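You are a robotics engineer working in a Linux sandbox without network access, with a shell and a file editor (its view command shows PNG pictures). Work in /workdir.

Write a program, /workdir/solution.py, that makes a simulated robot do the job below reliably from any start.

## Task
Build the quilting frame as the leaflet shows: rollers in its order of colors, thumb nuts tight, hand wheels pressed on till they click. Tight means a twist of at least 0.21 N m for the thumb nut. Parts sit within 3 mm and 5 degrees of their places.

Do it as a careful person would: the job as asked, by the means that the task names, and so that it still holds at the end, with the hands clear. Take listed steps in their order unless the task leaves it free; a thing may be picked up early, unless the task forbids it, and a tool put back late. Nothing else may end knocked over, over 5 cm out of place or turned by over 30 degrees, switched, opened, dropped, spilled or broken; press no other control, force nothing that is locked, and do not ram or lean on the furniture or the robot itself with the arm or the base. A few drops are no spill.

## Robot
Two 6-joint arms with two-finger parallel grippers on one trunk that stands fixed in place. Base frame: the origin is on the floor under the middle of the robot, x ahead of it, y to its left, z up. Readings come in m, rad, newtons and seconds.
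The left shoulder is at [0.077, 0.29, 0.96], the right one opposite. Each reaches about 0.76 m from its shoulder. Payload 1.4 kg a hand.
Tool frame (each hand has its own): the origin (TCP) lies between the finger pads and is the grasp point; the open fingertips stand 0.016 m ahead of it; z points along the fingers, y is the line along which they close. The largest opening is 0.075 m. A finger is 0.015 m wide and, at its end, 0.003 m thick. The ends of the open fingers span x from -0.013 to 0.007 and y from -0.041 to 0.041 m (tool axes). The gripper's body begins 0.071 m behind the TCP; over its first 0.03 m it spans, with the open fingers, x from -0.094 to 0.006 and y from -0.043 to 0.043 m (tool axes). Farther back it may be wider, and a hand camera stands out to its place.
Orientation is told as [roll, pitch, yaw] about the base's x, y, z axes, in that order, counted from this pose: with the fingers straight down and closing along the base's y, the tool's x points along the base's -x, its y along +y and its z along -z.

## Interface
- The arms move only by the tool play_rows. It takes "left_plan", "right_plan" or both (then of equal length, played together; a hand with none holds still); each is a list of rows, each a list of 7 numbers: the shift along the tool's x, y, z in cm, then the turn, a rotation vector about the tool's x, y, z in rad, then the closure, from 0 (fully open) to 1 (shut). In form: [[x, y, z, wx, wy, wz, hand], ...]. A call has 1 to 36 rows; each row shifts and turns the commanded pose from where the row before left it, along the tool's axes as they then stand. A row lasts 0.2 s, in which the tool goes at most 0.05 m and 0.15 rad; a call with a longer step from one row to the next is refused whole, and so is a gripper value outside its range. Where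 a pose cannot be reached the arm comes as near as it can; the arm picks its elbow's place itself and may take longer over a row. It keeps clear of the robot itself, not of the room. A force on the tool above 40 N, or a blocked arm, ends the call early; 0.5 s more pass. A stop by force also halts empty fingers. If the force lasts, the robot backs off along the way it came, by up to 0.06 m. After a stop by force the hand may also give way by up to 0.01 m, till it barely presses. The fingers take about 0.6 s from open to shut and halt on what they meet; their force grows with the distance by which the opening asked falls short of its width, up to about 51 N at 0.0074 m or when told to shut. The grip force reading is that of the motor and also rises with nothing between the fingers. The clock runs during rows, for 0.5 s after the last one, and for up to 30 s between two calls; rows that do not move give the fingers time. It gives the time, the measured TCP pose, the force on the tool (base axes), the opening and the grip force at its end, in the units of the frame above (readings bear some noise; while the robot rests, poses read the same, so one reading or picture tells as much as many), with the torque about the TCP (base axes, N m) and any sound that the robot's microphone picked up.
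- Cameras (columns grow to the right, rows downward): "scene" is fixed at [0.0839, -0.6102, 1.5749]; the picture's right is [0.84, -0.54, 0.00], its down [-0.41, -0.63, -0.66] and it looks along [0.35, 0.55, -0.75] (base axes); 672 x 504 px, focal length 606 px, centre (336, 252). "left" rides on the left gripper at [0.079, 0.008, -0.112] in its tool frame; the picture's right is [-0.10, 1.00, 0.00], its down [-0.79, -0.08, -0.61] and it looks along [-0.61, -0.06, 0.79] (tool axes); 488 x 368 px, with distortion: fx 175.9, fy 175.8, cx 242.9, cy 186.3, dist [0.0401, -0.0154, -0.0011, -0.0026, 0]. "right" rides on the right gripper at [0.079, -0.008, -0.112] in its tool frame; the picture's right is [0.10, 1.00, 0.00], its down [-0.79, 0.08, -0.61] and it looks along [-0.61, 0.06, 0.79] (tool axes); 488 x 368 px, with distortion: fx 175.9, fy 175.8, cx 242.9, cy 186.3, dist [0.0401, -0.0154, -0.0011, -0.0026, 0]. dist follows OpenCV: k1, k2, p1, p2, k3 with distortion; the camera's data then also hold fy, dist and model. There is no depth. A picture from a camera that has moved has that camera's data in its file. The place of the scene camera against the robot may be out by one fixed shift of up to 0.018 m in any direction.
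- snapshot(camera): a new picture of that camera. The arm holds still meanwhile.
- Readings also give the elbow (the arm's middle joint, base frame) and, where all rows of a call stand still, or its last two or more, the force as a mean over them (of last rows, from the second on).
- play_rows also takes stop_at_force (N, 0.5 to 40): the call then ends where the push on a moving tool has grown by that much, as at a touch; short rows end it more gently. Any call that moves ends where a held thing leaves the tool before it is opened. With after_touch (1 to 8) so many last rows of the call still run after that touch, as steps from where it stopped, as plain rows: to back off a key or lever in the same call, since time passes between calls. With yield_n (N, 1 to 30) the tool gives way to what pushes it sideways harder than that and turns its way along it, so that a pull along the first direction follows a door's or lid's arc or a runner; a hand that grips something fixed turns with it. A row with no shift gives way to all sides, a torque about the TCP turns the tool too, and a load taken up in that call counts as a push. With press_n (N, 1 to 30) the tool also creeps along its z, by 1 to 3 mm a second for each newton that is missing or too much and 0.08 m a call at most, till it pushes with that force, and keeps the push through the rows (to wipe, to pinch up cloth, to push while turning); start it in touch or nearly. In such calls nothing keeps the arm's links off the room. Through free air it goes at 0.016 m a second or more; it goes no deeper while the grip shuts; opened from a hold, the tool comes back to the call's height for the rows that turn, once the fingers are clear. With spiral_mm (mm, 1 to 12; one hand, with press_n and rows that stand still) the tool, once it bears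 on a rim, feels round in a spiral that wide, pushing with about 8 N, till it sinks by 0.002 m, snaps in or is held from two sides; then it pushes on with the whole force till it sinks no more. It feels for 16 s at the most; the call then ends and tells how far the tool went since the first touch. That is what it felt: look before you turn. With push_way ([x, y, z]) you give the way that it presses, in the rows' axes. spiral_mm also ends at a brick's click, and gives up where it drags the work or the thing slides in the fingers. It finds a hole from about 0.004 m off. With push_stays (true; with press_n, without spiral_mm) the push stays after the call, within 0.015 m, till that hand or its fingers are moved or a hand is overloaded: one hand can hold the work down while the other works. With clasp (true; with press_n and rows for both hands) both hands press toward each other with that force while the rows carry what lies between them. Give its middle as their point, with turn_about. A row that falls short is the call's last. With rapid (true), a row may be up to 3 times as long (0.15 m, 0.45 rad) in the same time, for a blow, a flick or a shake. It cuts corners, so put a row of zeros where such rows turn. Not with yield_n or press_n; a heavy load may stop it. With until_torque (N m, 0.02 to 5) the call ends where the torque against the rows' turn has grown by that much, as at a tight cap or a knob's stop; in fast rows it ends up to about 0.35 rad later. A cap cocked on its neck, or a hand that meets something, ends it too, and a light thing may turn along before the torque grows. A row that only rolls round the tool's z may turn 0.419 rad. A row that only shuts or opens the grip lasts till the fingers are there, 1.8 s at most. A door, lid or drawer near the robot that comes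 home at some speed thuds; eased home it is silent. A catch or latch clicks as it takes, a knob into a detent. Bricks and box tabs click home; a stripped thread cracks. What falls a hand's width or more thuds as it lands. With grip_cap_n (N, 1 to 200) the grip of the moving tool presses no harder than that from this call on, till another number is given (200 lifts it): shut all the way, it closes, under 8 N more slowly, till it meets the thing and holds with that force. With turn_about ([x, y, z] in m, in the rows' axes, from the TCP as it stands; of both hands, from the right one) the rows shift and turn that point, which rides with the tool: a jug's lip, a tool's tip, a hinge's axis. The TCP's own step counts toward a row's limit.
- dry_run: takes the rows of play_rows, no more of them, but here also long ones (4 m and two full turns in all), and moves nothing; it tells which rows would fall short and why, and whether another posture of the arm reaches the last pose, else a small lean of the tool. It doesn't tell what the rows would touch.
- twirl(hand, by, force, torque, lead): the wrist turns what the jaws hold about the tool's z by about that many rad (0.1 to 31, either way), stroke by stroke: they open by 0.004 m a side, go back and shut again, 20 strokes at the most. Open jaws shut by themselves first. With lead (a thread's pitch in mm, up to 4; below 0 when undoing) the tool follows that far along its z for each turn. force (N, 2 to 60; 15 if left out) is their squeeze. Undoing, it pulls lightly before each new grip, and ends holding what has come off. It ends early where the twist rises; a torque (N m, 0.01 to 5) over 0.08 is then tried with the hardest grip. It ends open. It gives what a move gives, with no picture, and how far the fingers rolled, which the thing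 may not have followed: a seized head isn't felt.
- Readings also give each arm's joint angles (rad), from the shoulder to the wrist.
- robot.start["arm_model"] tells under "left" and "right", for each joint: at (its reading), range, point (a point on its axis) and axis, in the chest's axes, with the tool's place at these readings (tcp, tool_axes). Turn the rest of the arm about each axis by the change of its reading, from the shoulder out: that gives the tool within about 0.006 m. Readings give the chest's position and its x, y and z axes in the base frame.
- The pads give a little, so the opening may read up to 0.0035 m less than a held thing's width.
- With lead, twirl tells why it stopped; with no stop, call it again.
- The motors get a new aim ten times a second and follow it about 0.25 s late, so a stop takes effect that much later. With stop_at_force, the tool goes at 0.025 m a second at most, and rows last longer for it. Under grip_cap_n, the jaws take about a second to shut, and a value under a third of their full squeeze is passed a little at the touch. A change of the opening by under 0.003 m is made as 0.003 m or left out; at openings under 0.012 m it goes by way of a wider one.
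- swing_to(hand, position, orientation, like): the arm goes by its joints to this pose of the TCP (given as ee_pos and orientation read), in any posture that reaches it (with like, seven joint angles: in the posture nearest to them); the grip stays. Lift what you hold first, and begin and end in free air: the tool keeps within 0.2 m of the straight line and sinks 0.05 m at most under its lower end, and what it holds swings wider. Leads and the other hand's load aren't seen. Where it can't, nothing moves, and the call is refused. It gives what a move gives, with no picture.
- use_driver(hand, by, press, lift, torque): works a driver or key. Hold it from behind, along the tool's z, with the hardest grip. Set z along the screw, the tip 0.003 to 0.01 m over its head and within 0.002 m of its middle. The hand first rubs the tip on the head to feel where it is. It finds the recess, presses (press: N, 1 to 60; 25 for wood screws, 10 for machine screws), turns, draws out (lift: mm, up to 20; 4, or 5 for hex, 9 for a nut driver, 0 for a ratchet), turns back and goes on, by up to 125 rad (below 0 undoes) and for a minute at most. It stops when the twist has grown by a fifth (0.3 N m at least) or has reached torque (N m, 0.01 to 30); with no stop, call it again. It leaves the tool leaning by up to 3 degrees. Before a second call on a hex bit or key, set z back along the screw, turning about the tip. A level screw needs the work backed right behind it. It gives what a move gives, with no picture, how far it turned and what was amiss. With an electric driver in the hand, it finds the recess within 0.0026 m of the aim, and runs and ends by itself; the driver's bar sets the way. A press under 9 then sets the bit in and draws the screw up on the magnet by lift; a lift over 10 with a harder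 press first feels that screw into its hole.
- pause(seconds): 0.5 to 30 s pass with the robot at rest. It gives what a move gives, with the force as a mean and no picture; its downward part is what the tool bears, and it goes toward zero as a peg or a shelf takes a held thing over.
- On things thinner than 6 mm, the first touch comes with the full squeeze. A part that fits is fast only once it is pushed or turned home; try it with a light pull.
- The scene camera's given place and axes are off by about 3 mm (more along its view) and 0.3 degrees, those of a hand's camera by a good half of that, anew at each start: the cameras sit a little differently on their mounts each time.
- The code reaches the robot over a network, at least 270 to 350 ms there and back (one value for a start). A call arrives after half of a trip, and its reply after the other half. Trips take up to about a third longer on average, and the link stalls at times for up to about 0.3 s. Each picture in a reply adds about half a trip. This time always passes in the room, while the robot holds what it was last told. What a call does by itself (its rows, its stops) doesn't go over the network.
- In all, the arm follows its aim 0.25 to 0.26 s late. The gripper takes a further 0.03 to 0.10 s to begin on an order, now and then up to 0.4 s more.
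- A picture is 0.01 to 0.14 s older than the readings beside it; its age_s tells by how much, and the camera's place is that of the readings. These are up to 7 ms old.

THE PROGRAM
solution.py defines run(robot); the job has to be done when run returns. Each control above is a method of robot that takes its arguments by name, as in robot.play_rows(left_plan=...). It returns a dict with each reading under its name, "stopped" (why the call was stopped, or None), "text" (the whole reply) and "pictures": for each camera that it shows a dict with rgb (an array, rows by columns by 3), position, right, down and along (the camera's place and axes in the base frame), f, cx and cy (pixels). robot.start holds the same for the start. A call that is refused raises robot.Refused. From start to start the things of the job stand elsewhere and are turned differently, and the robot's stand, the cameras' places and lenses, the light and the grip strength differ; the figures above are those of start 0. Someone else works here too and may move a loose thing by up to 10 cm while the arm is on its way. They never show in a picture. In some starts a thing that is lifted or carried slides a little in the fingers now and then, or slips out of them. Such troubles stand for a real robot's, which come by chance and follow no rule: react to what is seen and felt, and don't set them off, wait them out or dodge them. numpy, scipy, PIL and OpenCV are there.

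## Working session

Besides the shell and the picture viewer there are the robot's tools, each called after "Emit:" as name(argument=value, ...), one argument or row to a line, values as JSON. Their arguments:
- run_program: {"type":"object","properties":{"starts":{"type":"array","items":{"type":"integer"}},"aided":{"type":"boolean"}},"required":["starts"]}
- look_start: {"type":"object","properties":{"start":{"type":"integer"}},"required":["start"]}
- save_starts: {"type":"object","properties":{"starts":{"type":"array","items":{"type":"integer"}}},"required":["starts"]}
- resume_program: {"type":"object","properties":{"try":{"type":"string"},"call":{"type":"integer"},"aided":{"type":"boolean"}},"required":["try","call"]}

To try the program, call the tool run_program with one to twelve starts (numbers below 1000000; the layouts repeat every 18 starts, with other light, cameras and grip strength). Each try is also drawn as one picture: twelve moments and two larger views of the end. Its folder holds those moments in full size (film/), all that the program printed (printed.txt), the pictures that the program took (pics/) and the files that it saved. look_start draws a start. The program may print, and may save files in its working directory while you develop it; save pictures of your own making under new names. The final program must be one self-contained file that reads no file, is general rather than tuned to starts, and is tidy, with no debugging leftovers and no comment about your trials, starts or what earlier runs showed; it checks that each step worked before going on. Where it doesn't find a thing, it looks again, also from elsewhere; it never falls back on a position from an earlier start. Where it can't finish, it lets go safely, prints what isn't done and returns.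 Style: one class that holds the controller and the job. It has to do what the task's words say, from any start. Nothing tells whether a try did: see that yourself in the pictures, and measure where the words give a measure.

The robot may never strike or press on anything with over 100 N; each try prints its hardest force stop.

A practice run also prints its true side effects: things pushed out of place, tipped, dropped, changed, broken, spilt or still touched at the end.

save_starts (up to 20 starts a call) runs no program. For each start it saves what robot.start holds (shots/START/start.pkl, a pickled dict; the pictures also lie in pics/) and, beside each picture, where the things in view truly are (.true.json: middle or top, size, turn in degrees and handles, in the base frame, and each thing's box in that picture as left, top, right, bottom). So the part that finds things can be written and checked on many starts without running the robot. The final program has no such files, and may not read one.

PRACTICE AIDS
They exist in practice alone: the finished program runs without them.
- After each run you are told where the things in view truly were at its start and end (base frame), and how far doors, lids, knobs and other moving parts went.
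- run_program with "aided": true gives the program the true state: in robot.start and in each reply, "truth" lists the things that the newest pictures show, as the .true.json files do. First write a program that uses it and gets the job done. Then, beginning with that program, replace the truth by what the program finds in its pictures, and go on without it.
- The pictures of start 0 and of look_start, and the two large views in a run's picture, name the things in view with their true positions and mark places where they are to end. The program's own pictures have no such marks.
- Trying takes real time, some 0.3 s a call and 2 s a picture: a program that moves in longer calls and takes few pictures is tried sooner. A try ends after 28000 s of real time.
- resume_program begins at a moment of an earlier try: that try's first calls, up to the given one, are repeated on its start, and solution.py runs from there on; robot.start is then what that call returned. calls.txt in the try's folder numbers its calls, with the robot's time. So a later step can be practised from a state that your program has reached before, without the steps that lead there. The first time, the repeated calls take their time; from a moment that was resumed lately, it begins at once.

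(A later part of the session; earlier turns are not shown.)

```bash
cd /workdir && cat src/i_job.py src/e_belief.py
```

```text
    # ------------------------------------------------------------ the survey

    def search_for(self, kind, views):
        """Looks in the pictures for the lost things of a kind, in their holder if they have one."""
        lost = [thing for thing in self.all_of(kind) if thing.lost]
        holder, extent, places = HOLDERS.get(kind, (None, None, ()))
        holders = [thing.T for thing in self.all_of(holder) if not thing.lost]
        if lost and kind == "cradle":
            self.find_cradle(lost[0], views)
        elif lost and holders:
            self.find(lost, views, [(RESTS[kind][0], (holders[0], extent))], [holders[0] @ T for T in places])
        elif lost and kind != "washer":
            self.find(lost, views, [(RESTS[kind][0], None)])

    def survey(self):
        """Finds the table and all that is on it, and learns the robot's errors on the way."""
        for group in INVENTORY:
            for kind, count in group.items():
                for _ in range(count):
                    self.add_thing(kind, np.eye(4), SLACK)
        (self.base,), (leaflet,) = self.all_of("base"), self.all_of("leaflet")
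        views = [self.snap()]
        self.find_table(views)
        for yaws in ((-20, 15, -20, 20, -15, 10), (20, -20, 20, -15, 25, -20, 30), (0, -40, 40, -40, 0)):
            views += [self.view_of(T[:3, 3], distance=0.22) for T in self.vacancies("washer")] + self.sweep(np.array(yaws) * DEG)
            for group in INVENTORY:
                for kind in group:
                    self.search_for(kind, views)
                self.calibrate(views)
            self.find_table(views)
            if not any(thing.lost for thing in self.things):
                break
        if self.base.lost or leaflet.lost:
            raise Trouble("the base or the leaflet is not to be found")
        self.home = self.pose(self.base)
        sheet = inv(self.table.T) @ leaflet.T @ shift(-0.004, 0, 0) @ turn(Y, LEAFLET_LEAN)
        self.table.fence[-1] = box((0, 0.1), both(LEAFLET_WIDTH / 2 + 0.01), (0, LEAFLET_LENGTH + 0.01), "unknown", sheet)
        self.table.backdrop.append(self.table.fence[-1])
        leaflet.lost = True
        self.stages = make_stages(self.read_leaflet(leaflet.T, views))

    def read_leaflet(self, T, views):
        """The rollers' colors, from the tape on, as the leaflet's view from above shows them against its paper."""
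        sheet, readings = T @ turn(Y, LEAFLET_LEAN - 90 * DEG), []
        for _ in range(4):
            for view, offset in itertools.product(views, np.arange(-8, 9, 2) * MM):
                pixels = plane_pixels(view, sheet, STRIPES + offset, STRIPE_MIDDLE + np.arange(-16, 80, 2) * MM)
                tones = cv2.remap(view.tone, pixels, None, cv2.INTER_LINEAR)
                inks = np.median(tones[:, :17], 1) - np.median(tones[:, 34:], (0, 1))
                readings += [(norm(inks - [INKS[color] for color in order]).max(), order)
                             for order in itertools.permutations(COLORS)]
            self.say("LEAFLET", sorted(readings)[0], min(r for r in readings if r[1] != min(readings)[1]))  # DEV
            if min(readings)[0] < 0.25:
                return min(readings)[1]
            views = [self.study(self.view_of(apply(T, (-0.05, STRIPE_MIDDLE, 0)), distance=0.25))]
        raise Trouble("the leaflet cannot be read")

    # ------------------------------------------------------------ drawing the frame into reach

    def loose(self, kind):
        return [thing for thing in self.all_of(kind) if not thing.lost and thing.seat is None]

    def frame_parts(self):
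        return [thing for thing in self.things if thing is self.base or thing.parent is self.base]

    def stands(self):
        """The poses to which the frame can slide without touching anything or leaving the table."""
        now = self.pose(self.base)
        rim = skin(SHAPES["base"][:1], 0.012)
        rim = rim[np.any(np.abs(rim[:, :2]) > (0.11, 0.122), 1)] + (0, 0, 0.01)
        bodies = [(shift(0, 0, 0.01) @ T, solids) for T, solids in self.obstacles(self.frame_parts())]
        least = min(0.012, clearance(apply(now, rim), bodies).min() - MM)
        middle = apply(inv(self.table.T), self.home[:3, 3])
        for x, y, yaw in itertools.product(np.arange(-0.09, 0.01, 0.015), (0.02, 0, -0.02, -0.04, -0.07, -0.1),
                                           (26, 18, 9, 0, -9, -18, -24)):
            T = self.table.T @ shift(*(middle + (x, y, 0))) @ turn(Z, yaw * DEG)
            points = apply(between(now, T, 7), rim)
            inside = apply(inv(self.table.T), points[-1])[:, 0].min() > self.table.near
            if inside and clearance(points.reshape(-1, 3), bodies).min() > least:
                yield T

    def takings(self, fittings, without=()):
        """For each loose part that these fittings need, the merit of each arm's grasps on it."""
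        return [(t.kind, np.array([self.rate(arm, t.kind, self.pose(t), bodies=self.obstacles([t, *without])).max(1)
                                   for arm in self.arms.values()]))
                for kind in dict.fromkeys(fitting.kind for fitting in fittings) for t in self.loose(kind)]

    def ease(self, fittings, stand, takings, bodies=None):
        """How easily the fittings get their parts, each the handiest one left, with the frame at this stand."""
        merits, takings = [], list(takings)
        for f in fittings:
            goal, rise = stand @ f.goal, stand[:3, :3] @ f.rise
            giving = [self.rate(arm, f.kind, goal, rise, RELEASE_GAP, bodies).max(1) for arm in self.arms.values()]
            ways = [np.max(np.minimum(np.maximum(taking, 0.4 * (kind == "wheel")), giving) - 0.5 * GRASPS[kind].cost)
                    if kind == f.kind else -9 for kind, taking in takings]
            merits.append(max(ways + [-1]))
            if merits[-1] > -1:
                takings.pop(np.argmax(ways))
            if f.kind == "nut":
                turning = 2 * self.plan_strokes(stand @ f.seat, bodies).merit
                merits[-1] = turning if f.thing else min(3 * merits[-1], turning)
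            if f.kind == "wheel":
                merits[-1] = min(merits[-1], self.plan_backing(self.arms["left"], stand, f, bodies)[0])
            bodies = bodies and bodies + [(stand @ f.seat, SHAPES[f.kind])]
        return (2 * min(merits) + np.mean(merits)) / 3

    def best_stand(self, fittings, favored):
        """Where the frame should stand for these fittings; the likeliest stands are rated again with all that is near."""
        takings, now, best = self.takings(fittings, self.frame_parts()), self.base.T, (-9, favored)
        tolls = [(0, favored)] + [(0.1 + norm(gap(T, favored) * (1, 1, 1, 0, 0, 0.2)), T) for T in self.stands()]
        hopes = [(self.ease(fittings, T, takings) - toll, toll, T) for toll, T in tolls]
        for hope, toll, T in sorted(hopes, key=lambda option: -option[0])[:60]:
            if hope > best[0] + 0.02:
                self.base.T = T
                merit = self.ease(fittings, T, self.takings(fittings), self.obstacles()) - toll
                best = max(best, (merit, T), key=lambda option: option[0])
        self.base.T = now
        self.options = [best]  # DEV
        return best[1]

    def plan_slide(self, goal):
        """The parts and grasps by which to slide the frame: a hand on each side, or else one on the side that goes farther."""
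        now = self.pose(self.base)
        sides = [max((t for t in self.all_of("cheek", "rail") if t.seat is not None and side * t.T[1, 3] > 0),
                     key=lambda t: t.T[2, 3]) for side in (1, -1)]
        farther = max(sides, key=lambda part: norm(gap(goal @ part.T, now @ part.T)[:3]))
        for holds in (zip(sides, self.arms.values()), [(farther, *self.arms.values())]):
            plans = [(part, self.plan_carry(part.kind, now @ part.T, goal @ part.T, HOVER * UP, self.obstacles([part]), arms, True))
                     for part, *arms in holds]
            if all(plan.merit > 0.2 for _, plan in plans):
                return plans
        return []

    def slide_frame(self, goal):
        """Takes the frame by its sides and slides it to the goal; the soft arms are led on by what they lag.

        The hands bear down meanwhile, and draw the rails apart, so that neither rides up on a roller.
        """
        plans = self.plan_slide(goal)
        if not plans or norm(gap(goal, self.pose(self.base)) * (1, 1, 1, 0, 0, 0.15)) < 0.015:
            return
        arms = [plan.arm for _, plan in plans]
        if len(arms) == 1:
            self.park(self.other(arms[0]))
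        for part, plan in plans:
            self.reach_for(part, plan)
        self.set_jaws([(arm, 0) for arm in arms])
        start = now = self.pose(self.base)
        holds = [inv(now) @ self.pose(arm.tool) for arm in arms]
        aim, strains = goal, []
        for (part, plan), hold in zip(plans, holds):
            move, outward = gap(goal @ hold, now @ hold)[:3], now[:3, Y] * np.sign(part.T[1, 3])
            force = 5 * move / max(norm(move), 0.02) + 3 * outward * (part.kind == "rail" and len(arms) == 2) - 4 * UP
            strains.append(self.strain(plan.arm, (now @ hold)[:3, 3], force))
        for _ in range(2):
            way = between(start, aim, int(norm(gap(aim, start) * (1, 1, 1, 0, 0, 0.15)) / 0.008) + 1)
            courses = [(arm, self.angles_for(arm, way @ hold) + strain) for arm, hold, strain in zip(arms, holds, strains)]
            if not self.play(courses, 0.012, 2):
                break
            lag = np.mean([gap(goal, self.pose(arm.tool) @ inv(hold)) for arm, hold in zip(arms, holds)], 0)
            start, aim = aim, nudge(aim, 0.8 * lag * (1, 1, 0, 0, 0, 1))
        self.relax(arms)
        moved = np.mean([gap(self.pose(arm.tool) @ inv(hold), now) for arm, hold in zip(arms, holds)], 0)
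        self.attach(self.base, None, spread(3, 1.5) * RESTING, nudge(now, moved * (1, 1, 0, 0, 0, 1)))
        self.set_jaws([(arm, 0.02 + 2 * GRASP_GAP) for arm in arms])
        self.withdraw(arms)
        for arm in arms:
            self.check_frame(self.look(arm))
# ---------------------------------------------------------------- the builder

SLACK = spread(0.7, 0.15)
WOBBLE = np.array([0.06, 0.12, 0.06, 0.06, 0.06, 0.06]) * DEG
RESTING = np.array([1, 1, 0.02, 0.02, 0.02, 1])


class Trouble(Exception):
    """A step did not work out."""


class NoWay(Trouble):
    """There is no free path to a pose."""


class Builder:
    def __init__(self, robot):
        self.robot = robot
        self.reply = robot.start
        self.rng = np.random.default_rng(0)
        self.cov = np.zeros((0, 0))
        self.nodes, self.things = [], []
        self.table = self.base = self.home = None
        self.stages, self.heard, self.halt = [], "", ""
        self.scene = self.add_node(make_view(robot.start["pictures"]["scene"]).T, None, spread(11, 0.3))
        self.arms = {name: self.add_arm(name) for name in ARMS}
        self.untaught = self.remember()

    # ------------------------------------------------------------ what is believed to be where

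    def add_node(self, T, parent, sigma, **more):
        """A pose that the filter estimates, given in the frame of its parent."""
        n = len(self.cov)
        self.cov = np.pad(self.cov, (0, 6))
        self.cov[n:, n:] = np.diag(sigma ** 2)
        self.nodes.append(Bag(T=T, parent=parent, at=slice(n, n + 6), arm=None))
        vars(self.nodes[-1]).update(more)
        return self.nodes[-1]

    def add_arm(self, name):
        """The chain from an arm's foot to its camera; the joints' node holds their offsets in place of a pose."""
        arm = Bag(name=name, foot=shift(*self.reply["chest position"]) @ SHOULDER[name], play=np.zeros(6), held=None)
        reading = self.reading(arm)
        arm.angles = arm.seen_at = posture(arm.foot, reading)
        arm.command, arm.bias, arm.trips, arm.opening, arm.closure = reading, np.zeros(6), 0, STROKE, 0.0
        arm.way_out, arm.grasp, arm.flops = None, None, []
        arm.mount = inv(reading) @ make_view(self.reply["pictures"][name]).T
        arm.root = self.add_node(arm.foot, None, spread((9, 5, 5), 0.8))
        arm.joints = self.add_node(np.zeros(6), arm.root, np.array([0.7, 1, 0.7, 2.6, 1.5, 1.2]) * DEG, arm=arm)
        arm.tool = self.add_node(np.eye(4), arm.joints, SLACK)
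        arm.lens = self.add_node(arm.mount, arm.tool, spread((1.6, 1.3, 2), 0.2))
        return arm

    def add_thing(self, kind, T, sigma):
        self.things.append(self.add_node(T, None, sigma, kind=kind, lost=True, seat=None))
        return self.things[-1]

    def all_of(self, *kinds):
        return [thing for thing in self.things if thing.kind in kinds]

    def present(self):
        """The things whose places are known."""
        return [thing for thing in self.things if not (thing.lost or thing.parent is self.base and self.base.lost)]

    def reading(self, arm):
        R = Rotation.from_euler("xyz", self.reply[arm.name + "_orientation"]).as_matrix()
        return frame(R, self.reply[arm.name + "_ee_pos"]) @ DOWN

    def bend(self, arm, angles):
        """What the joints truly stand at, less what they read."""
        return arm.joints.T + arm.play + droop(arm.foot, angles)

    def chain(self, node):
        """A node's pose in the world, and the twist that each entry of the filter's state gives it."""
        if node is None:
            return np.eye(4), np.zeros((6, len(self.cov)))
        above, effect = self.chain(node.parent)
        if node.arm:
            *joints, T = links(above, node.arm.angles + self.bend(node.arm, node.arm.angles))
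            axes = np.array([F[:3, k] for F, k in zip(joints, JOINT_AXES)])
            effect[:, node.at] = np.c_[np.cross([F[:3, 3] for F in joints], axes), axes].T
        else:
            T, R = above @ node.T, above[:3, :3]
            effect[:, node.at] = np.block([[R, np.cross(T[:3, 3], R.T).T], [0 * R, R]])
        return T, effect

    def pose(self, node):
        if node is None:
            return np.eye(4)
        if node.arm:
            return links(self.pose(node.parent), node.arm.angles + self.bend(node.arm, node.arm.angles))[-1]
        return self.pose(node.parent) @ node.T

    def loosen(self, node, sigma):
        """Adds doubt to a pose, along its parent's axes."""
        self.cov[node.at, node.at] += np.diag(sigma ** 2)

    def attach(self, node, parent, sigma, T=None):
        """Hands a thing to a new parent, where it is or at the world pose T, and forgets how well that was known."""
        node.T = inv(self.pose(parent)) @ (self.pose(node) if T is None else T)
        node.parent = parent
        self.cov[node.at] = self.cov[:, node.at] = 0
        self.loosen(node, sigma)

    def correct(self, before, change):
        for node, T in zip(self.nodes, before):
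            node.T = T + change[node.at] if node.arm else nudge(T, change[node.at])

    def remember(self):
        return [node.T for node in self.nodes], self.cov.copy()

    def restore(self, poses, cov):
        self.correct(poses, np.zeros(len(cov)))
        self.cov = cov

    def forget_slack(self, view):
        """An arm's local error fades as it moves away from where the last picture measured it, and its gears shift."""
        arm = view.arm
        if arm is None:
            return
        kept = np.exp(-norm(arm.angles - arm.seen_at) / 0.5)
        arm.tool.T = nudge(np.eye(4), kept * gap(arm.tool.T, np.eye(4)))
        self.cov[arm.tool.at] *= kept
        self.cov[:, arm.tool.at] *= kept
        self.loosen(arm.tool, SLACK * np.sqrt(1.3 - kept ** 2))
        _, effect = self.chain(arm.tool)
        shifts = np.linalg.solve(effect[:, arm.tool.at], effect[:, arm.joints.at]) * WOBBLE * (kept < 0.999)
        self.cov[arm.tool.at, arm.tool.at] += shifts @ shifts.T
        arm.seen_at = arm.angles

    def screens(self, camera):
        """The shelf and the robot, which only hide things from a camera."""
        bodies = [(self.table.T, self.table.fence[:1])] if self.table else []
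        for arm in self.arms.values():
            T = self.pose(arm.tool)
            bodies += [(T, PALM)] + [(T @ shift(0, side * arm.opening / 2, 0), FINGERS[side]) for side in FINGERS]
            if camera is not arm.lens:
                joints = links(arm.root.T, arm.angles + arm.joints.T)
                bodies += [(T, LENS)] + [(joints[i], solids) for i, solids in LIMBS.items()]
        return bodies

    def bodies_in(self, view, things):
        """All that a picture may show, these things first."""
        view.T = self.pose(view.camera)
        others = [thing for thing in self.things if not thing.lost and not any(thing is t for t in things)]
        bodies = [(self.pose(thing), SHAPES[thing.kind]) for thing in things + others]
        return bodies + self.screens(view.camera) + [(self.table.T, self.table.backdrop)]

    def edges_in(self, view, things):
        return visible_edges(view, self.bodies_in(view, things), len(things))

    def painted(self, view, thing):
        """The share of the pixels where a thing should be that show its paint, not that behind it; a half if few tell."""
        bodies = self.bodies_in(view, [thing])
        corners = project(view, apply(bodies[0][0], SKINS[thing.kind]))
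        low, high = np.clip([corners.min(0) - 10, corners.max(0) + 10], 0, view.size - 1).astype(int)
        columns, rows = np.mgrid[low[0]:high[0] + 1, low[1]:high[1] + 1].reshape(2, -1)
        ways, tones = rays(view, np.c_[columns, rows]), view.tone[rows, columns]
        (_, body, paint, _), (_, _, behind, _) = (cast(view.T[:3, 3], ways, bodies[first:]) for first in (0, 1))
        own, other = ((tones - TONES[paints]) * (0.5, 1, 1) for paints in (paint, behind))
        tint = np.median(np.vstack([other[(body != 0) & np.isfinite(other[:, 0])], np.zeros(3)]), 0)
        telling = (body == 0) & (norm(own - other) > 0.2)
        return (np.sum(norm(own - tint)[telling] < norm(other - tint)[telling]) + 10) / (telling.sum() + 20)

    def linearize(self, view, things, edges):
        """Places the edges; returns the twist against the camera that the state gives each thing."""
        view.T, moved = self.chain(view.camera)
        poses, effects = zip(*map(self.chain, things))
        place_edges(view, edges, np.array(poses))
        return np.vstack([effect - moved for effect in effects])

    def fit(self, view, things, least):
        """Lays the things' outlines on the picture and, if they match well enough, takes the result in."""
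        before, change = [node.T for node in self.nodes], np.zeros(len(self.cov))
        edges = self.edges_in(view, things)
        for thing in things:
            thing.shown = thing.match = thing.ends = 0
        for scale in (1, 0.3, 0, 0, 0):
            if edges.weight.sum() < 4:
                self.correct(before, 0 * change)
                return False
            effect = self.linearize(view, things, edges)
            lever = np.zeros((len(edges.owner), len(things), 6))
            lever[np.arange(len(lever)), edges.owner] = edges.lever
            lever = lever.reshape(len(lever), -1)
            link = self.cov @ effect.T
            prior = effect @ link
            if scale:
                sizes, modes = np.linalg.eig(prior @ (lever.T * edges.weight) @ lever / edges.weight.sum())
                order = [i for i in np.argsort(-sizes.real)[:7] if sizes[i].real * scale ** 2 > 0.25]
                if not order or sizes[order[0]].real * scale ** 2 < 0.8:
                    continue
                pull = (lever.T * edges.weight) @ lever @ modes[:, order].real
                moves = scale * link @ pull / np.sqrt(np.sum(pull * (prior @ pull), 0))
                change = change + moves @ search(view, edges, lever @ effect @ moves, self.rng)
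                self.correct(before, change)
                edges = self.edges_in(view, things)
                continue
            offset, trust = locate(view, edges, 2)
            aim, rest = offset + lever @ effect @ change, offset
            for width in (1, 0.5, 0.4):
                weight = edges.weight * trust / (1 + (rest / width) ** 2) ** 2 / 0.6 ** 2
                info = (lever.T * weight) @ lever
                gain = link @ np.linalg.inv(np.eye(len(info)) + info @ prior)
                change = gain @ (lever.T * weight) @ aim
                rest = aim - lever @ effect @ change
            self.correct(before, change)
        good = edges.weight * np.minimum(2 * trust, 1) / (1 + (rest / 0.8) ** 4)
        for i, thing in enumerate(things):
            thing.shown = edges.weight[edges.owner == i].sum()
            thing.match = good[edges.owner == i].sum() / max(thing.shown, 1e-9)
            ends = (edges.owner == i) & (np.abs(edges.local[:, 0]) > 0.107)
            thing.ends = np.sum(good[ends] - 0.5 * edges.weight[ends])
        getattr(view, 'edges', []).append((edges, rest))  # DEV
        if good.sum() < least * edges.weight.sum():
            self.correct(before, 0 * change)
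            return False
        self.cov = self.cov - gain @ info @ link.T
        self.cov = (self.cov + self.cov.T) / 2
        return True

    def doubt(self, thing):
        """How far off, roughly, the ends of a thing may be against its parent."""
        return np.sqrt(np.diag(self.cov)[thing.at] @ np.repeat([1, SIZES[thing.kind] ** 2], 3))

    def absorb(self, view, least):
        """Fits the well-known things together, which settles the camera, and then each doubtful one."""
        view.edges = []  # DEV
        things = sorted(self.present(), key=lambda thing: -SIZES[thing.kind])
        sure = [thing for thing in things if self.doubt(thing) < 3 * MM]
        for thing in sure:
            self.loosen(thing, spread(0.06, 0.02) * RESTING)
        doubtful = [thing for thing in things if not any(thing is t for t in sure)]
        if sure:
            self.fit(view, sure, least)
        for thing in doubtful:
            self.fit(view, [thing], 0.45)
        view.T = self.pose(view.camera)
```

```bash
cd /workdir && cat src/h_handling.py
```

```text
    # ------------------------------------------------------------ choosing grasps

    def judge(self, arm, tools, rise, opening=0, bodies=None):
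        """The merit, up to 1, of tool poses that are reached from the rise.

        Poses like one that has failed count less, and a level push should spare the wrist.
        """
        angles, above = (self.angles_for(arm, poses) for poses in (tools, shift(*rise) @ tools))
        headroom = (apply(tools, HAND_CORNERS)[..., Z].min(-1) - TABLE) / 0.007
        offsets = apply(tools, [(0, 0, 0), HAND])[..., :2] - self.parking(self.other(arm))[:2, 3]
        apart = (norm(offsets) - (0.135, 0.15)).min(-1) / 0.05
        merit = np.min([comfort(arm, angles), comfort(arm, above), headroom, apart], 0).clip(max=1)
        good = merit > 0.15
        if bodies and good.any():
            free = room(arm.root.T, posture(arm.root.T, tools[good]), np.broadcast_to(opening, good.shape)[good], bodies)
            merit[good] = np.minimum(merit[good], free / 0.7)
        for T in arm.flops:
            alike = np.sum(tools[..., :3, :3] * T[:3, :3], (-1, -2)) > 1 + 2 * np.cos(18 * DEG)
            merit[good & alike & (norm(tools[..., :3, 3] - T[:3, 3]) < 0.02)] *= 0.6
        strain = levers(arm.root.T, angles, tools[..., :3, 3], unit(np.array(rise)) * (1, 1, 0))[..., 3:]
        askew = tools[..., :3, Y] @ unit(np.array(rise))
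        return merit - 0.02 * (angles[..., 4] ** 2 + angles[..., 5] ** 2) - 4 * np.abs(strain).max(-1) - 0.2 * askew ** 2

    def rate(self, arm, kind, T, rise=HOVER * UP, spare=GRASP_GAP, bodies=None, tables=GRASPS):
        """The merit of each grasp on each twin of a thing at this pose; under a washer, the fingers must miss its rib."""
        table = tables[kind]
        tools = T @ TWINS[kind] @ table.pose[:, None]
        merit = self.judge(arm, tools, rise, jaws_for(table, spare)[:, None], bodies and bodies + [(T, SHAPES[kind])])
        if bodies and kind == "washer" and T[2, 3] < TABLE + 2 * RIB_TOP:
            merit = np.minimum(merit, self.judge(arm, tools, rise, table.width[:, None], bodies))
        return merit

    def plan_carry(self, kind, start, goal, rise, bodies, arms, free=False, tables=GRASPS):
        """The arm and grasp that best take a thing from one pose to another, where there may be nothing in the way."""
        plans = []
        for arm in arms:
            taking = self.rate(arm, kind, start, bodies=bodies, tables=tables)
            if taking.max() > 0.15:
                giving = self.rate(arm, kind, goal, rise, RELEASE_GAP, None if free else bodies, tables)
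                merit = np.minimum(taking.max(1), giving.max(1))
                i = np.argmax(merit - tables[kind].cost + 0.2 * (taking.max(1) + giving.max(1)) - (merit < 0.15))
                plans.append(Bag(arm=arm, merit=merit[i], grasp=tables[kind][i],
                                 start=TWINS[kind][taking[i].argmax()], goal=TWINS[kind][giving[i].argmax()]))
        return max(plans, key=lambda plan: plan.merit - 100 * plan.grasp.sink, default=Bag(merit=-1))

    def vacancies(self, kind, without=None):
        """The places in the holder of washers or rollers where none is known to lie; a roller fits either way round."""
        family = COLORS if kind in COLORS else (kind,)
        name, _, places = HOLDERS.get("white" if kind in COLORS else kind, (None, None, ()))
        taken = [self.pose(thing)[:3, 3] for k in family for thing in self.loose(k) if thing is not without]
        places = [holder.T @ T @ turn(Z, yaw) for holder in self.all_of(name) if not holder.lost
                  for T in places for yaw in (0, np.pi)[:1 + (kind in COLORS)]]
        return [T for T in places if all(norm(T[:3, 3] - point) > 0.035 for point in taken)]

    def free_places(self, thing, drops):
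        """Pairs of poses, clear of all else, in which the thing could be let go and come to rest, and a toll for each."""
        kind, bodies, places = thing.kind, self.obstacles([thing]), []
        lifted = [(shift(0, 0, 0.03) @ T, solids) for T, solids in bodies]
        for rolls in [(0, 0)] + drops:
            drop, rest = (resting(SHAPES[kind], roll) for roll in rolls)
            yaws = [0] if kind in ROUND and not rolls[0] else np.arange(0, 360, 45) * DEG
            for x, y, yaw in itertools.product((0.045, 0.09, 0.14, 0.2), np.arange(-0.36, 0.37, 0.06), yaws):
                T = self.table.T @ shift(self.table.near + x, y, 0) @ turn(Z, yaw)
                points = apply(T @ rest, SKINS[kind][::3])
                on_table = apply(inv(self.table.T), points)[:, 0].min() > self.table.near + 0.015
                if on_table and clearance(points + 0.03 * UP, lifted).min() > 0.022:
                    places.append((T @ drop, T @ rest, 0.1 * (rolls[0] != rolls[1] or kind in ("washer", *COLORS))))
        places += [(T, T, 0) for T in self.vacancies(kind, thing)]
        places.append((thing.origin, thing.origin, 0 if self.could_rest(kind, thing.origin, [thing]) else 9))
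        return map(np.array, zip(*places))

    def plan_stopover(self, thing, goal, rise):
        """The first move of the best way to the goal over the table: for a new grasp, the other hand or to set it upright.

        The places are first rated as if nothing stood near them, and in full only as they come to look best.
        """
        kind, bodies, start = thing.kind, self.obstacles([thing]), self.pose(thing)
        fallen = kind in DROPS and start[2, 2] < 0.9
        tables = ALL_GRASPS if fallen else GRASPS
        drops, rests, tolls = self.free_places(thing, DROPS[kind] if fallen else [])

        def merits(T, *more, bodies=None):
            return np.array([self.rate(arm, kind, T, *more, bodies=bodies, tables=tables).max(1) - 0.5 * tables[kind].cost
                             for arm in self.arms.values()], np.float32)

        def shared(a, b):
            return np.minimum(a, b).max((-1, -2))

        leaving, arriving = merits(start, bodies=bodies), merits(goal, rise, RELEASE_GAP, bodies=bodies)
        arriving[:, len(GRASPS[kind]):] = -1
        giving, taking = np.array([merits(T) for T in drops]), np.array([merits(T) for T in rests])
        hops, checked = np.array([shared(row, giving) for row in taking]), set()
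        while True:
            first, value, choices = shared(leaving, giving) - tolls, shared(taking, arriving), []
            for _ in range(3):
                onward = 0.8 * np.minimum(hops - tolls, value)
                choices.append(np.where(onward.max(1) > value, onward.argmax(1), np.arange(len(value))))
                value = np.maximum(value, onward.max(1))
            merit = np.minimum(first, value)
            way = [np.argmax(merit + 0.1 * (first + value) - 0.1 * norm((rests - start)[:, :3, 3]) - (merit < 0.1))]
            for choice in choices[::-1]:
                way.append(choice[way[-1]])
            if checked.issuperset(way) or merit[way[0]] < 0.1:
                plan = self.plan_carry(kind, start, drops[way[0]], HOVER * UP, bodies, self.arms.values(), tables=tables)
                return Bag(thing=thing, plan=plan, drop=drops[way[0]], rest=rests[way[0]], merit=min(merit[way[0]], plan.merit))
            for i in set(way) - checked:
                giving[i], taking[i] = merits(drops[i], HOVER * UP, RELEASE_GAP, bodies=bodies), merits(rests[i], bodies=bodies)
                hops[i], hops[:, i] = shared(taking[i], giving), shared(taking, giving[i])
                checked.add(i)

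    # ------------------------------------------------------------ taking and setting down

    @staticmethod
    @contextmanager
    def trying(arm, tool):
        """Notes the tool's pose among the arm's failed ones if a mishap comes of going there."""
        arm.flops.append(tool)
        yield
        arm.flops.pop()

    def sight(self, arm, thing):
        """Makes sure that the thing still lies where the hand is about to take it."""
        before = self.pose(thing)
        self.loosen(thing, spread(2.5, 1.5) * RESTING * (thing.seat is None))
        self.look(arm)
        if thing.shown > 5 and thing.match < 0.3 and thing.seat is None:
            thing.lost = True
            raise Trouble(f"the {thing.kind} is no longer in its place")
        if norm(gap(self.pose(thing), before)[:3]) > 0.008 and thing.seat is None:
            raise Trouble(f"the {thing.kind} has moved")

    def reach_for(self, thing, plan, hover=HOVER):
        """Brings the open fingers round the thing as planned."""
        arm, way = plan.arm, along_pads(self.pose(thing) @ plan.start @ plan.grasp.pose, UP)

        def target(height):
            return shift(*way * height / way[Z]) @ self.pose(thing) @ plan.start @ plan.grasp.pose

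        arm.grasp = plan.grasp
        self.travel(arm, target(hover), jaws_for(plan.grasp, GRASP_GAP))
        self.sight(arm, thing)
        top = apply(self.pose(thing), SKINS[thing.kind])[:, 2].max()
        above = max(top + 0.004 - apply(target(0), FINGER_SKINS[1][:, :3])[:, 2].min(), 0.006)
        arm.way_out = hover * way
        self.glide(arm, target(above + 0.008))
        self.steer(arm, target(above))
        self.sight(arm, thing)
        for height in (0.5 * above, -plan.grasp.sink):
            self.steer(arm, target(height))
        if gap(self.pose(arm.tool), target(0))[Z] > 0.006:
            raise Trouble(f"the fingers do not get down beside the {thing.kind}")

    @staticmethod
    def grips(arm):
        return abs(arm.opening - arm.grasp.width + 0.0015) < 0.003

    def take(self, thing, plan):
        """Grips the thing as planned and lifts it, off the studs or its journal if it is on the frame."""
        arm = plan.arm
        self.park(self.other(arm))
        with self.trying(arm, self.pose(thing) @ plan.start @ plan.grasp.pose):
            self.reach_for(thing, plan)
            self.set_jaws([(arm, 0)])
            if not self.grips(arm):
                thing.lost = True
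                raise Trouble(f"the fingers shut to {arm.opening:.4f} m on the {thing.kind}")
        if thing.parent is None:
            thing.origin = thing.T
        arm.way_out = max(HOVER, (STUD_TOP + 0.02 - thing.T[2, 3]) * (thing.parent is self.base)) * UP
        if thing.kind == "wheel" and self.seat_near(thing, 0.02):
            arm.way_out = self.pose(self.base)[:3, :3] @ RIGHT * 0.04
        held = inv(self.pose(arm.tool)) @ self.pose(thing) @ plan.start
        self.attach(thing, arm.tool, spread((0.8, 0.2, 0.8), 1), self.pose(arm.tool) @ self.squared(held, plan.grasp.pose))
        arm.held, thing.seat = thing, None
        self.withdraw([arm])
        self.look_at_held(arm)

    @staticmethod
    def squared(held, grasp):
        """A thing's pose in the tool's frame once the pads have left it only its offset along them from the grasp."""
        offset = held @ grasp
        return shift(*offset[:3, 3] * (1, 0, 1)) @ turn(Y, np.arctan2(offset[0, 2], offset[2, 2])) @ inv(grasp)

    def look_at_held(self, arm, slide=1, far=False):
        """Looks at what the hand holds, allowing that it has slid along the pads: a little, or even far if that fits better."""
        thing = arm.held
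        if not self.grips(arm):
            raise Trouble(f"the {thing.kind} has slipped from the fingers")
        views = [self.snap(arm)] + ([self.snap()] if far and thing.kind not in ROUND else [])
        most = min(5, 0.25 * SIZES[thing.kind] / MM)
        near, wide = slide * spread((1, 0.05, 1), (0.1, 1.5, 0.1)), spread((most, 0.3, most), (0.3, 6, 0.3))
        (poses, cov), trials = self.remember(), []
        for sigma, order in [(near, views)] + [(wide, views), (wide, views[::-1])] * far:
            self.restore(poses, cov.copy())
            self.loosen(thing, sigma)
            merit = 0
            for view in order:
                self.study(view)
                merit += (thing.match - 0.5) * thing.shown + (sigma is near) * (2 + 0.04 * thing.shown)
            trials.append((merit, self.remember()))
        self.restore(*max(trials, key=lambda trial: trial[0])[1])
        if far: self.say("HELD", thing.kind, [(round(m, 1), (gap(st[0][self.nodes.index(thing) if 0 else [n is thing for n in self.nodes].index(True)], poses[[n is thing for n in self.nodes].index(True)]) * U).round(1)) for m, st in trials])  # DEV
        return self.study(views[0]) if far else views[0]

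    def tool_for(self, arm, T):
        """The tool's pose that brings what it holds to T."""
        return T @ inv(arm.held.T)

    def release(self, arm, parent=None, T=None):
        thing = arm.held
        self.attach(thing, parent, spread(1.5, 1.5) * RESTING, T)
        arm.held, arm.way_out = None, 0.05 * along_pads(self.pose(arm.tool), arm.way_out)
        self.set_jaws([(arm, jaws_for(arm.grasp, RELEASE_GAP))])
        self.withdraw([arm])

    def set_down(self, arm, drop, rest):
        """Lets what the hand holds go on the table in the one pose, and sees it come to rest in the other."""
        thing = arm.held
        self.travel(arm, shift(0, 0, 0.03) @ self.tool_for(arm, drop))
        self.look_at_held(arm, far=True)
        arm.way_out = HOVER * UP
        for height in (0.012, 0.004, -0.001):
            self.steer(arm, shift(0, 0, height) @ self.tool_for(arm, drop))
        self.release(arm, None, shift(*gap(self.pose(thing), drop)[:2], 0) @ rest)
        for holder in self.all_of("strip", "cradle"):
            self.loosen(holder, ROUGH[holder.kind] * RESTING * (norm(gap(holder.T, rest)[:3]) < SIZES[holder.kind]))
        self.sight(arm, thing)

    # ------------------------------------------------------------ parts that no hand can take

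    def handiness(self, thing, T):
        """How well the better hand could take the thing at this pose."""
        bodies, cost = self.obstacles([thing]), ALL_GRASPS[thing.kind].cost
        return max(np.max(self.rate(arm, thing.kind, T, bodies=bodies, tables=ALL_GRASPS).max(1) - 0.5 * cost)
                   for arm in self.arms.values())

    def plan_drag(self, thing):
        """The best way to draw a thing toward an arm, with the shut fingers hooked over its far edge or else on its top."""
        T, bodies, plans = self.pose(thing), self.obstacles([thing]), []
        points = apply(T, SKINS[thing.kind])
        top = np.r_[(points.min(0) + points.max(0))[:2] / 2, points[:, 2].max()]
        lifted = [(shift(0, 0, 0.03) @ B, solids) for B, solids in bodies]
        least = min(0.005, clearance(points + 0.03 * UP, lifted).min() - MM)
        for arm, veer, length in itertools.product(self.arms.values(), (0, -15, 15, -35, 35), (0.02, 0.04, 0.08, 0.13)):
            facing = shift(*top) @ turn(Z, np.arctan2(*(top - arm.foot[:3, 3])[1::-1]) + veer * DEG)
            move = -length * facing[:3, X]
            path = np.vstack([points + part * move for part in np.linspace(0.1, 1, 9)])
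            ahead, aside, _ = apply(inv(self.table.T), [top, top + move]).T
            inside = ahead[1] > self.table.near + 0.04 and abs(aside[1]) < max(0.4, abs(aside[0]))
            if not inside or clearance(path + 0.03 * UP, lifted).min() < least:
                continue
            ahead, aside, _ = apply(inv(facing), points).T
            for beyond in (0.007, 0.002, -0.004):
                tools = facing @ shift(ahead[np.abs(aside) < 0.008].max() + beyond, 0, 0) @ HOOKS
                merit = np.minimum(*(self.judge(arm, shift(*way) @ tools, LOW_HOVER * UP, 0, bodies) for way in (0 * move, move)))
                best = np.argmax(merit.clip(max=0.5) - 0.5 * tools[:, 2, 2])
                if merit[best] > 0.2:
                    gain = min(self.handiness(thing, shift(*move) @ T), 0.8) + 0.1 * merit[best] + 10 * beyond - length
                    plans.append(Bag(arm=arm, tool=shift(*-T[:3, 3]) @ tools[best], way=unit(move), merit=gain,
                                     stroke=0.019 + beyond))
                    break
        return max(plans, key=lambda plan: plan.merit, default=Bag(merit=-1))

    def pull(self, thing, plan):
        """Draws the thing by one stroke, which is too short for the fingers to slide over it and tip it."""
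        def hook(height):
            return shift(*self.pose(thing)[:3, 3] + height * UP) @ plan.tool

        arm = plan.arm
        self.park(self.other(arm))
        self.travel(arm, hook(LOW_HOVER), 0)
        arm.seen_at = arm.angles
        self.loosen(arm.tool, 6 * SLACK)
        self.sight(arm, thing)
        arm.way_out = LOW_HOVER * UP
        self.glide(arm, hook(0.018))
        for height in (0.01, 0.003, -0.002):
            self.steer(arm, hook(height))
        course, touch = between(hook(-0.002), shift(*plan.stroke * plan.way) @ hook(-0.002), 6), self.pose(arm.tool)
        ahead = arm.bias + self.strain(arm, self.pose(thing)[:3, 3], -2 * UP)
        self.play([(arm, self.angles_for(arm, course) + ahead)], pace=0.004, still=2)
        moved = 0.7 * gap(self.pose(arm.tool), touch)[:3] @ plan.way
        self.attach(thing, None, ROUGH[thing.kind] * RESTING, shift(*moved * plan.way) @ self.pose(thing))
        self.relax([arm])
        arm.way_out = LOW_HOVER * UP - 0.005 * plan.way
        self.withdraw([arm])
        self.look(arm)

    def drag(self, thing):
        """Draws a thing that lies on the bare table to where it is handier, if there is such a place; tells whether it did."""
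        for strokes in range(12):
            plan, raised = self.plan_drag(thing), apply(self.pose(thing), SKINS[thing.kind])[:, 2].min() > TABLE + 0.006
            if raised or plan.merit < max(self.handiness(thing, self.pose(thing)), 0.1) + 0.2:
                break
            self.pull(thing, plan)
        return strokes > 0
```

```bash
cd /workdir && sed -n 1,260p src/j_fit.py
```

```text
    # ------------------------------------------------------------ fitting parts

    def fetch(self, fitting):
        """Takes the handiest part for the fitting, by way of the table if no grasp serves both there and here."""
        for _ in range(6):
            base, things = self.pose(self.base), self.loose(fitting.kind)
            things = [thing for thing in things if thing.parent is self.base] or things
            goal, rise = base @ fitting.goal, base[:3, :3] @ fitting.rise
            if not things:
                raise Trouble(f"no {fitting.kind} is to be found")
            plans = [self.plan_carry(t.kind, self.pose(t), goal, rise, self.obstacles([t]), self.arms.values())
                     for t in things]
            plan, thing = max(zip(plans, things), key=lambda pair: pair[0].merit)
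            if plan.merit < 0.3:
                stop = max((self.plan_stopover(t, goal, rise) for t in things), key=lambda stop: stop.merit)
                if stop.merit > (plan.merit + 0.1 if plan.merit > 0.15 else 0.1):
                    self.take(stop.thing, stop.plan)
                    self.set_down(stop.plan.arm, stop.drop @ stop.plan.goal, stop.rest @ stop.plan.goal)
                    continue
            if plan.merit > 0.15:
                self.take(thing, plan)
                return plan
            if not any(self.drag(t) for t in things):
                break
        raise Trouble(f"the {fitting.kind} lies where no hand can take it")

    def seat_near(self, thing, within):
        """The open fitting, if any, whose part would sit within this distance of the thing, and that part's pose."""
        reach = 0.8 * SIZES[thing.kind] * (thing.kind not in ROUND)
        probes = [(-reach, 0, 0), (reach, 0, 0), (0, 0, 0.015 * (thing.kind not in COLORS))]
        actual = apply(inv(self.pose(self.base)) @ self.pose(thing), probes)
        for fitting in itertools.chain(*self.stages):
            for rest in fitting.rest @ TWINS[fitting.kind]:
                if fitting.kind == thing.kind and not fitting.thing and norm(apply(rest, probes) - actual).max() < within:
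                    return fitting, rest
        return None

    def out_of_seat(self, thing, fitting, pose):
        """How far the farther end of a part stands back from this pose on its way in."""
        ends = np.outer((-1, 1), (SIZES[thing.kind] * 0.8 * (SIZES[thing.kind] > 0.05), 0, 0))
        actual = inv(self.pose(self.base)) @ self.pose(thing)
        return np.max((apply(actual, ends) - apply(pose, ends)) @ fitting.way)

    def check_frame(self, view):
        """Makes sure that the frame is where it is believed to be; in doubt the fixed camera has the last word."""
        def evidence():
            return sum((part.match - 0.3) * part.shown for part in self.frame_parts() if not part.lost)

        if evidence() < -6:
            for part in self.frame_parts():
                self.loosen(part, (spread(8, 3) if part is self.base else spread(0.8, 0.2)) * RESTING)
            self.study(view)
        if evidence() < -6:
            self.look()
            self.say("FRAME DOUBT", evidence())  # DEV
            self.base.lost = evidence() < 15
        if self.base.lost:
            raise Trouble("the frame is no longer in its place")

    def feel_in(self, arm, way):
        """Lets the held part feel its way onto a stud or a journal whose tip it bears on."""
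        push = self.reading(arm)[:3, :3].T @ -way
        self.note(self.robot.play_rows(**{arm.name + "_plan": [[0] * 6 + [1]] * 3}, press_n=4, spiral_mm=6,
                                       push_way=push.tolist()))
        arm.command, arm.trips, arm.bias = self.reading(arm), 0, np.zeros(6)
        self.look_at_held(arm)

    def follows(self, thing, fitting, pose):
        """Whether the held part has come as far as this pose on its way in, and not gone by beside it."""
        offset = gap(inv(self.pose(self.base)) @ self.pose(thing), pose)[:3]
        beside = thing.kind in ROUND and norm(np.cross(offset, fitting.way)) > 0.005
        return not beside and self.out_of_seat(thing, fitting, pose) < (0.003 if thing.kind == "wheel" else 0.0055)

    def insert(self, arm, fitting, twin):
        """Lines the held part up and leads it along its steps; where it catches, feels for the way in or aims aside.

        The camera judges the distance along the pads worst, so the aim is varied along them first.
        """
        thing, miss = arm.held, np.eye(4)

        def target(pose):
            return self.tool_for(arm, self.pose(self.base) @ miss @ pose @ twin)

        self.travel(arm, target(fitting.approach[0]))
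        for along, across in MISSES if thing.kind == "washer" else MISSES[:5]:
            self.check_frame(self.look_at_held(arm, 1.5, far=True))
            ahead = unit(np.cross(fitting.way, (inv(self.pose(self.base)) @ self.pose(arm.tool))[:3, Y]))
            miss = shift(*(along * ahead + across * np.cross(fitting.way, ahead)) * (2.4 if thing.kind in ROUND else 1.2) * MM)
            way = self.pose(self.base)[:3, :3] @ fitting.way
            arm.way_out = way * (fitting.entry + 0.035)
            for pose in fitting.approach[1:]:
                self.steer(arm, target(pose), learning=0.4)
            self.look_at_held(arm, 0.3)
            self.steer(arm, target(fitting.steps[0]), learning=0.4)
            for _ in range(4):
                self.steer(arm, target(fitting.steps[1]), learning=0.4)
                if norm(np.cross(gap(self.pose(arm.tool), target(fitting.steps[1]))[:3], way)) < 0.6 * MM:
                    break
            for i, pose in enumerate(fitting.steps[2:], 2):
                self.steer(arm, target(pose))
                if i in (4, len(fitting.steps) - 1):
                    self.look_at_held(arm, 0.5)
                if not self.follows(thing, fitting, pose @ twin):
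                    break
            else:
                return
            print(f"The {thing.kind} catches on its way in.")
            if thing.kind in ("nut", "wheel"):
                self.feel_in(arm, way)
                if self.follows(thing, fitting, fitting.steps[-1] @ twin):
                    return
            self.glide(arm, target(fitting.approach[0]), pace=0.008)
        raise Trouble(f"the {thing.kind} does not go in")

    def close_up(self, fitting):
        """Pushes the cheek under a rail's seat inward, and with it the rollers, whose ends would be in the rail's way."""
        cheek = min(self.all_of("cheek"), key=lambda thing: norm(gap(thing.T, fitting.seat)[:3]))
        T = self.pose(cheek)
        plan = self.plan_carry("cheek", T, T, HOVER * UP, self.obstacles([cheek]), self.arms.values(), free=True)
        if plan.merit < 0.2:
            return
        arm, inward = plan.arm, unit(gap(self.pose(self.base), T)[:3] * (1, 1, 0))
        self.park(self.other(arm))
        self.reach_for(cheek, plan)
        self.set_jaws([(arm, 0)])
        push = self.strain(arm, self.pose(arm.tool)[:3, 3], 4.5 * inward)
        self.play([(arm, [arm.angles + push])], pace=0.004, still=2)
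        self.relax([arm])
        self.set_jaws([(arm, jaws_for(plan.grasp, GRASP_GAP))])
        self.withdraw([arm])
        self.loosen(self.base, spread(2, 0.7) * RESTING)
        self.check_frame(self.look(arm))

    def put(self, fitting):
        """Fetches a part, puts it in its place and checks that it sits there."""
        if fitting.kind == "rail":
            self.close_up(fitting)
        plan = self.fetch(fitting)
        arm, thing = plan.arm, plan.arm.held
        with self.trying(arm, self.tool_for(arm, self.pose(self.base) @ fitting.goal @ plan.goal)):
            (self.press_wheel if fitting.kind == "wheel" else self.insert)(arm, fitting, plan.goal)
        self.release(arm, self.base, self.pose(self.base) @ fitting.rest @ plan.goal)
        self.confirm(arm, thing, fitting, fitting.rest @ plan.goal)

    def confirm(self, arm, thing, fitting, rest):
        """Makes sure that the part sits in its place, by a second look from elsewhere if the first leaves doubt."""
        for attempt in range(3):
            self.attach(thing, self.base, spread(1.5, 1.5), self.pose(self.base) @ rest)
            view = self.snap(arm) if arm and not attempt else self.view_of(self.pose(thing)[:3, 3], distance=0.22)
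            there = self.painted(self.study(view), thing) + thing.match > 0.8
            self.seated = self.out_of_seat(thing, fitting, rest), thing.match, thing.shown, self.painted(view, thing)  # DEV
            if there and self.out_of_seat(thing, fitting, rest) < 0.003:
                self.attach(thing, self.base, spread(0.6, 0.3) * RESTING, self.pose(self.base) @ rest)
                thing.seat, thing.left, fitting.thing = fitting.seat, THREAD, thing
                return
        thing.lost = not there
        raise Trouble(f"the {thing.kind} does not sit in its place")

    # ------------------------------------------------------------ thumb nuts

    def plan_strokes(self, seat, bodies=None):
        """The arm and grasp that turn a nut best, and the angles at which a stroke begins and ends."""
        plans = []
        for arm in self.arms.values():
            merits = self.rate(arm, "nut", seat, LOW_HOVER * UP, TURNING_GAP, bodies)
            for merit, grasp in zip(merits, GRASPS["nut"]):
                length, first = longest_run(merit > 0.55)
                plans.append(Bag(arm=arm, grasp=grasp, merit=min(length / 18, 1) * (1 - 2 * grasp.cost),
                                 begin=(first + length - 1) * 10 * DEG, end=first * 10 * DEG))
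        return max(plans, key=lambda plan: plan.merit)

    def swing(self, nut, plan, first, last, drag=(0, 0, 0), **options):
        """Turns the hand about the nut from one angle to another, and meanwhile shifts it by the drag."""
        count = int(abs(last - first) / 0.13) + 1
        axis = self.pose(self.base) @ shift(*nut.T[:3, 3])
        tools = between(axis, shift(*drag) @ axis, count) @ turn(Z, np.linspace(first, last, count + 1)[1:]) @ plan.grasp.pose
        self.play([(plan.arm, self.angles_for(plan.arm, tools) + plan.arm.bias)], still=1, **options)

    def stroke(self, nut, plan, drag):
        """Grips the nut, turns it as far as the hand or the nut will go and lets go; gives the angle and if it stalled."""
        arm = plan.arm
        self.set_jaws([(arm, 0)])
        if not self.grips(arm):
            raise Trouble("the fingers miss a nut")
        held = inv(self.pose(arm.tool)) @ self.pose(nut)
        ahead = nut.left - (plan.begin - plan.end) / (2 * np.pi) * PITCH
        self.swing(nut, plan, plan.begin, plan.end, drag - MM * UP, pace=0.04 if ahead > 0.4 * PITCH else 0.01,
                   until_torque=1.7 * TIGHT)
        stalled = "torque" in self.halt
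        moved = gap(self.pose(arm.tool) @ held, self.pose(nut))  # DEV
        turned = (0.5 - heading(inv(self.pose(nut)) @ self.pose(arm.tool) @ held)) % (2 * np.pi) - 0.5
        nut.left -= turned / (2 * np.pi) * PITCH
        nut.T[2, 3] = nut.seat[2, 3] + max(nut.left, 0)
        self.loosen(self.base, spread(2, 0.7) * RESTING)
        self.say("  stroke turned %.2f left %.2f" % (turned, nut.left * 1e3), stalled, self.reply[arm.name + "_wrist_torque"], "drag", drag * 1e3, "moved", moved[:3] * 1e3)  # DEV
        self.set_jaws([(arm, jaws_for(plan.grasp, TURNING_GAP))])
        return turned, stalled

    def tighten(self, nut):
        """Runs the nut down its thread till it twice withstands well over the twist that is asked.

        The loose frame creeps under the strokes, so each is aimed afresh and draws it back toward where it stood.
        """
        plan = self.plan_strokes(self.pose(self.base) @ nut.seat, self.obstacles([nut]))
        if plan.begin - plan.end < 35 * DEG:
            raise Trouble("no hand has room to turn a nut")
        plan.start = turn(Z, plan.begin - heading(nut.T))
        arm, stalls, nut.left = plan.arm, 0, max(nut.left, 0)
        self.park(self.other(arm))
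        self.reach_for(nut, plan, LOW_HOVER)
        anchor, pull = self.pose(nut)[:3, 3], np.zeros(3)
        while nut.left > -THREAD:
            crept = (self.pose(nut)[:3, 3] - anchor) * (1, 1, 0)
            pull = np.clip(pull - 0.25 * crept, -0.003, 0.003)
            turned, stalled = self.stroke(nut, plan, np.clip(pull - 0.5 * crept, -0.005, 0.005))
            stalls = stalls + 1 if stalled and turned < 0.7 else int(stalled)
            if stalls == 2:
                break
            self.swing(nut, plan, plan.begin - turned, plan.begin)
            self.check_frame(self.look(arm))
            start = self.pose(nut) @ plan.start @ plan.grasp.pose
            self.steer(arm, start)
            if norm(gap(self.pose(arm.tool), start)[:3]) > 0.007:
                self.withdraw([arm])
                self.reach_for(nut, plan, LOW_HOVER)
        self.withdraw([arm])
        self.check_frame(self.look(arm))
        if stalls < 2 or nut.left > 2 * PITCH:
            raise Trouble("a nut does not go down its thread")

    # ------------------------------------------------------------ hand wheels

    def plan_backing(self, arm, base, fitting, bodies):
        """The best merit and pose on the frame for shut fingers that bear on a roller's end, across from its wheel."""
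        end = shift(fitting.seat[0, 3], SHORT_END, AXLE_HEIGHT) @ turn(X, -90 * DEG)
        poses = (end @ TWINS["wheel"] @ BACKING[:, None]).reshape(-1, 4, 4)
        merit = self.judge(arm, base @ shift(0, 0.008, 0) @ poses, base[:3, :3] @ RIGHT * -0.03, 0, bodies)
        return merit.max(), poses[merit.argmax()]

    def back_roller(self, arm, fitting):
        """Sets the hand against the roller as a backing, if it gets there; gives its pose on the frame."""
        base = self.pose(self.base)
        merit, pose = self.plan_backing(arm, base, fitting, self.obstacles())
        if merit < 0.15:
            return None
        self.travel(arm, base @ shift(0, 0.03, 0) @ pose, 0)
        arm.way_out = base[:3, :3] @ RIGHT * -0.03
        for out in (0.012, 0.005, 0.002):
            self.check_frame(self.look(arm))
            self.steer(arm, self.pose(self.base) @ shift(0, out, 0) @ pose)
        return pose

    def press_wheel(self, arm, fitting, twin):
        """Presses the held wheel on, harder and harder, while the other hand pushes back as hard.

        The arms give way, so about two thirds of the force asked arrives. The two last pushes are brisk, since the
        robot would end a slow one at 40 N.
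        """
        helper, wheel = self.other(arm), arm.held
```

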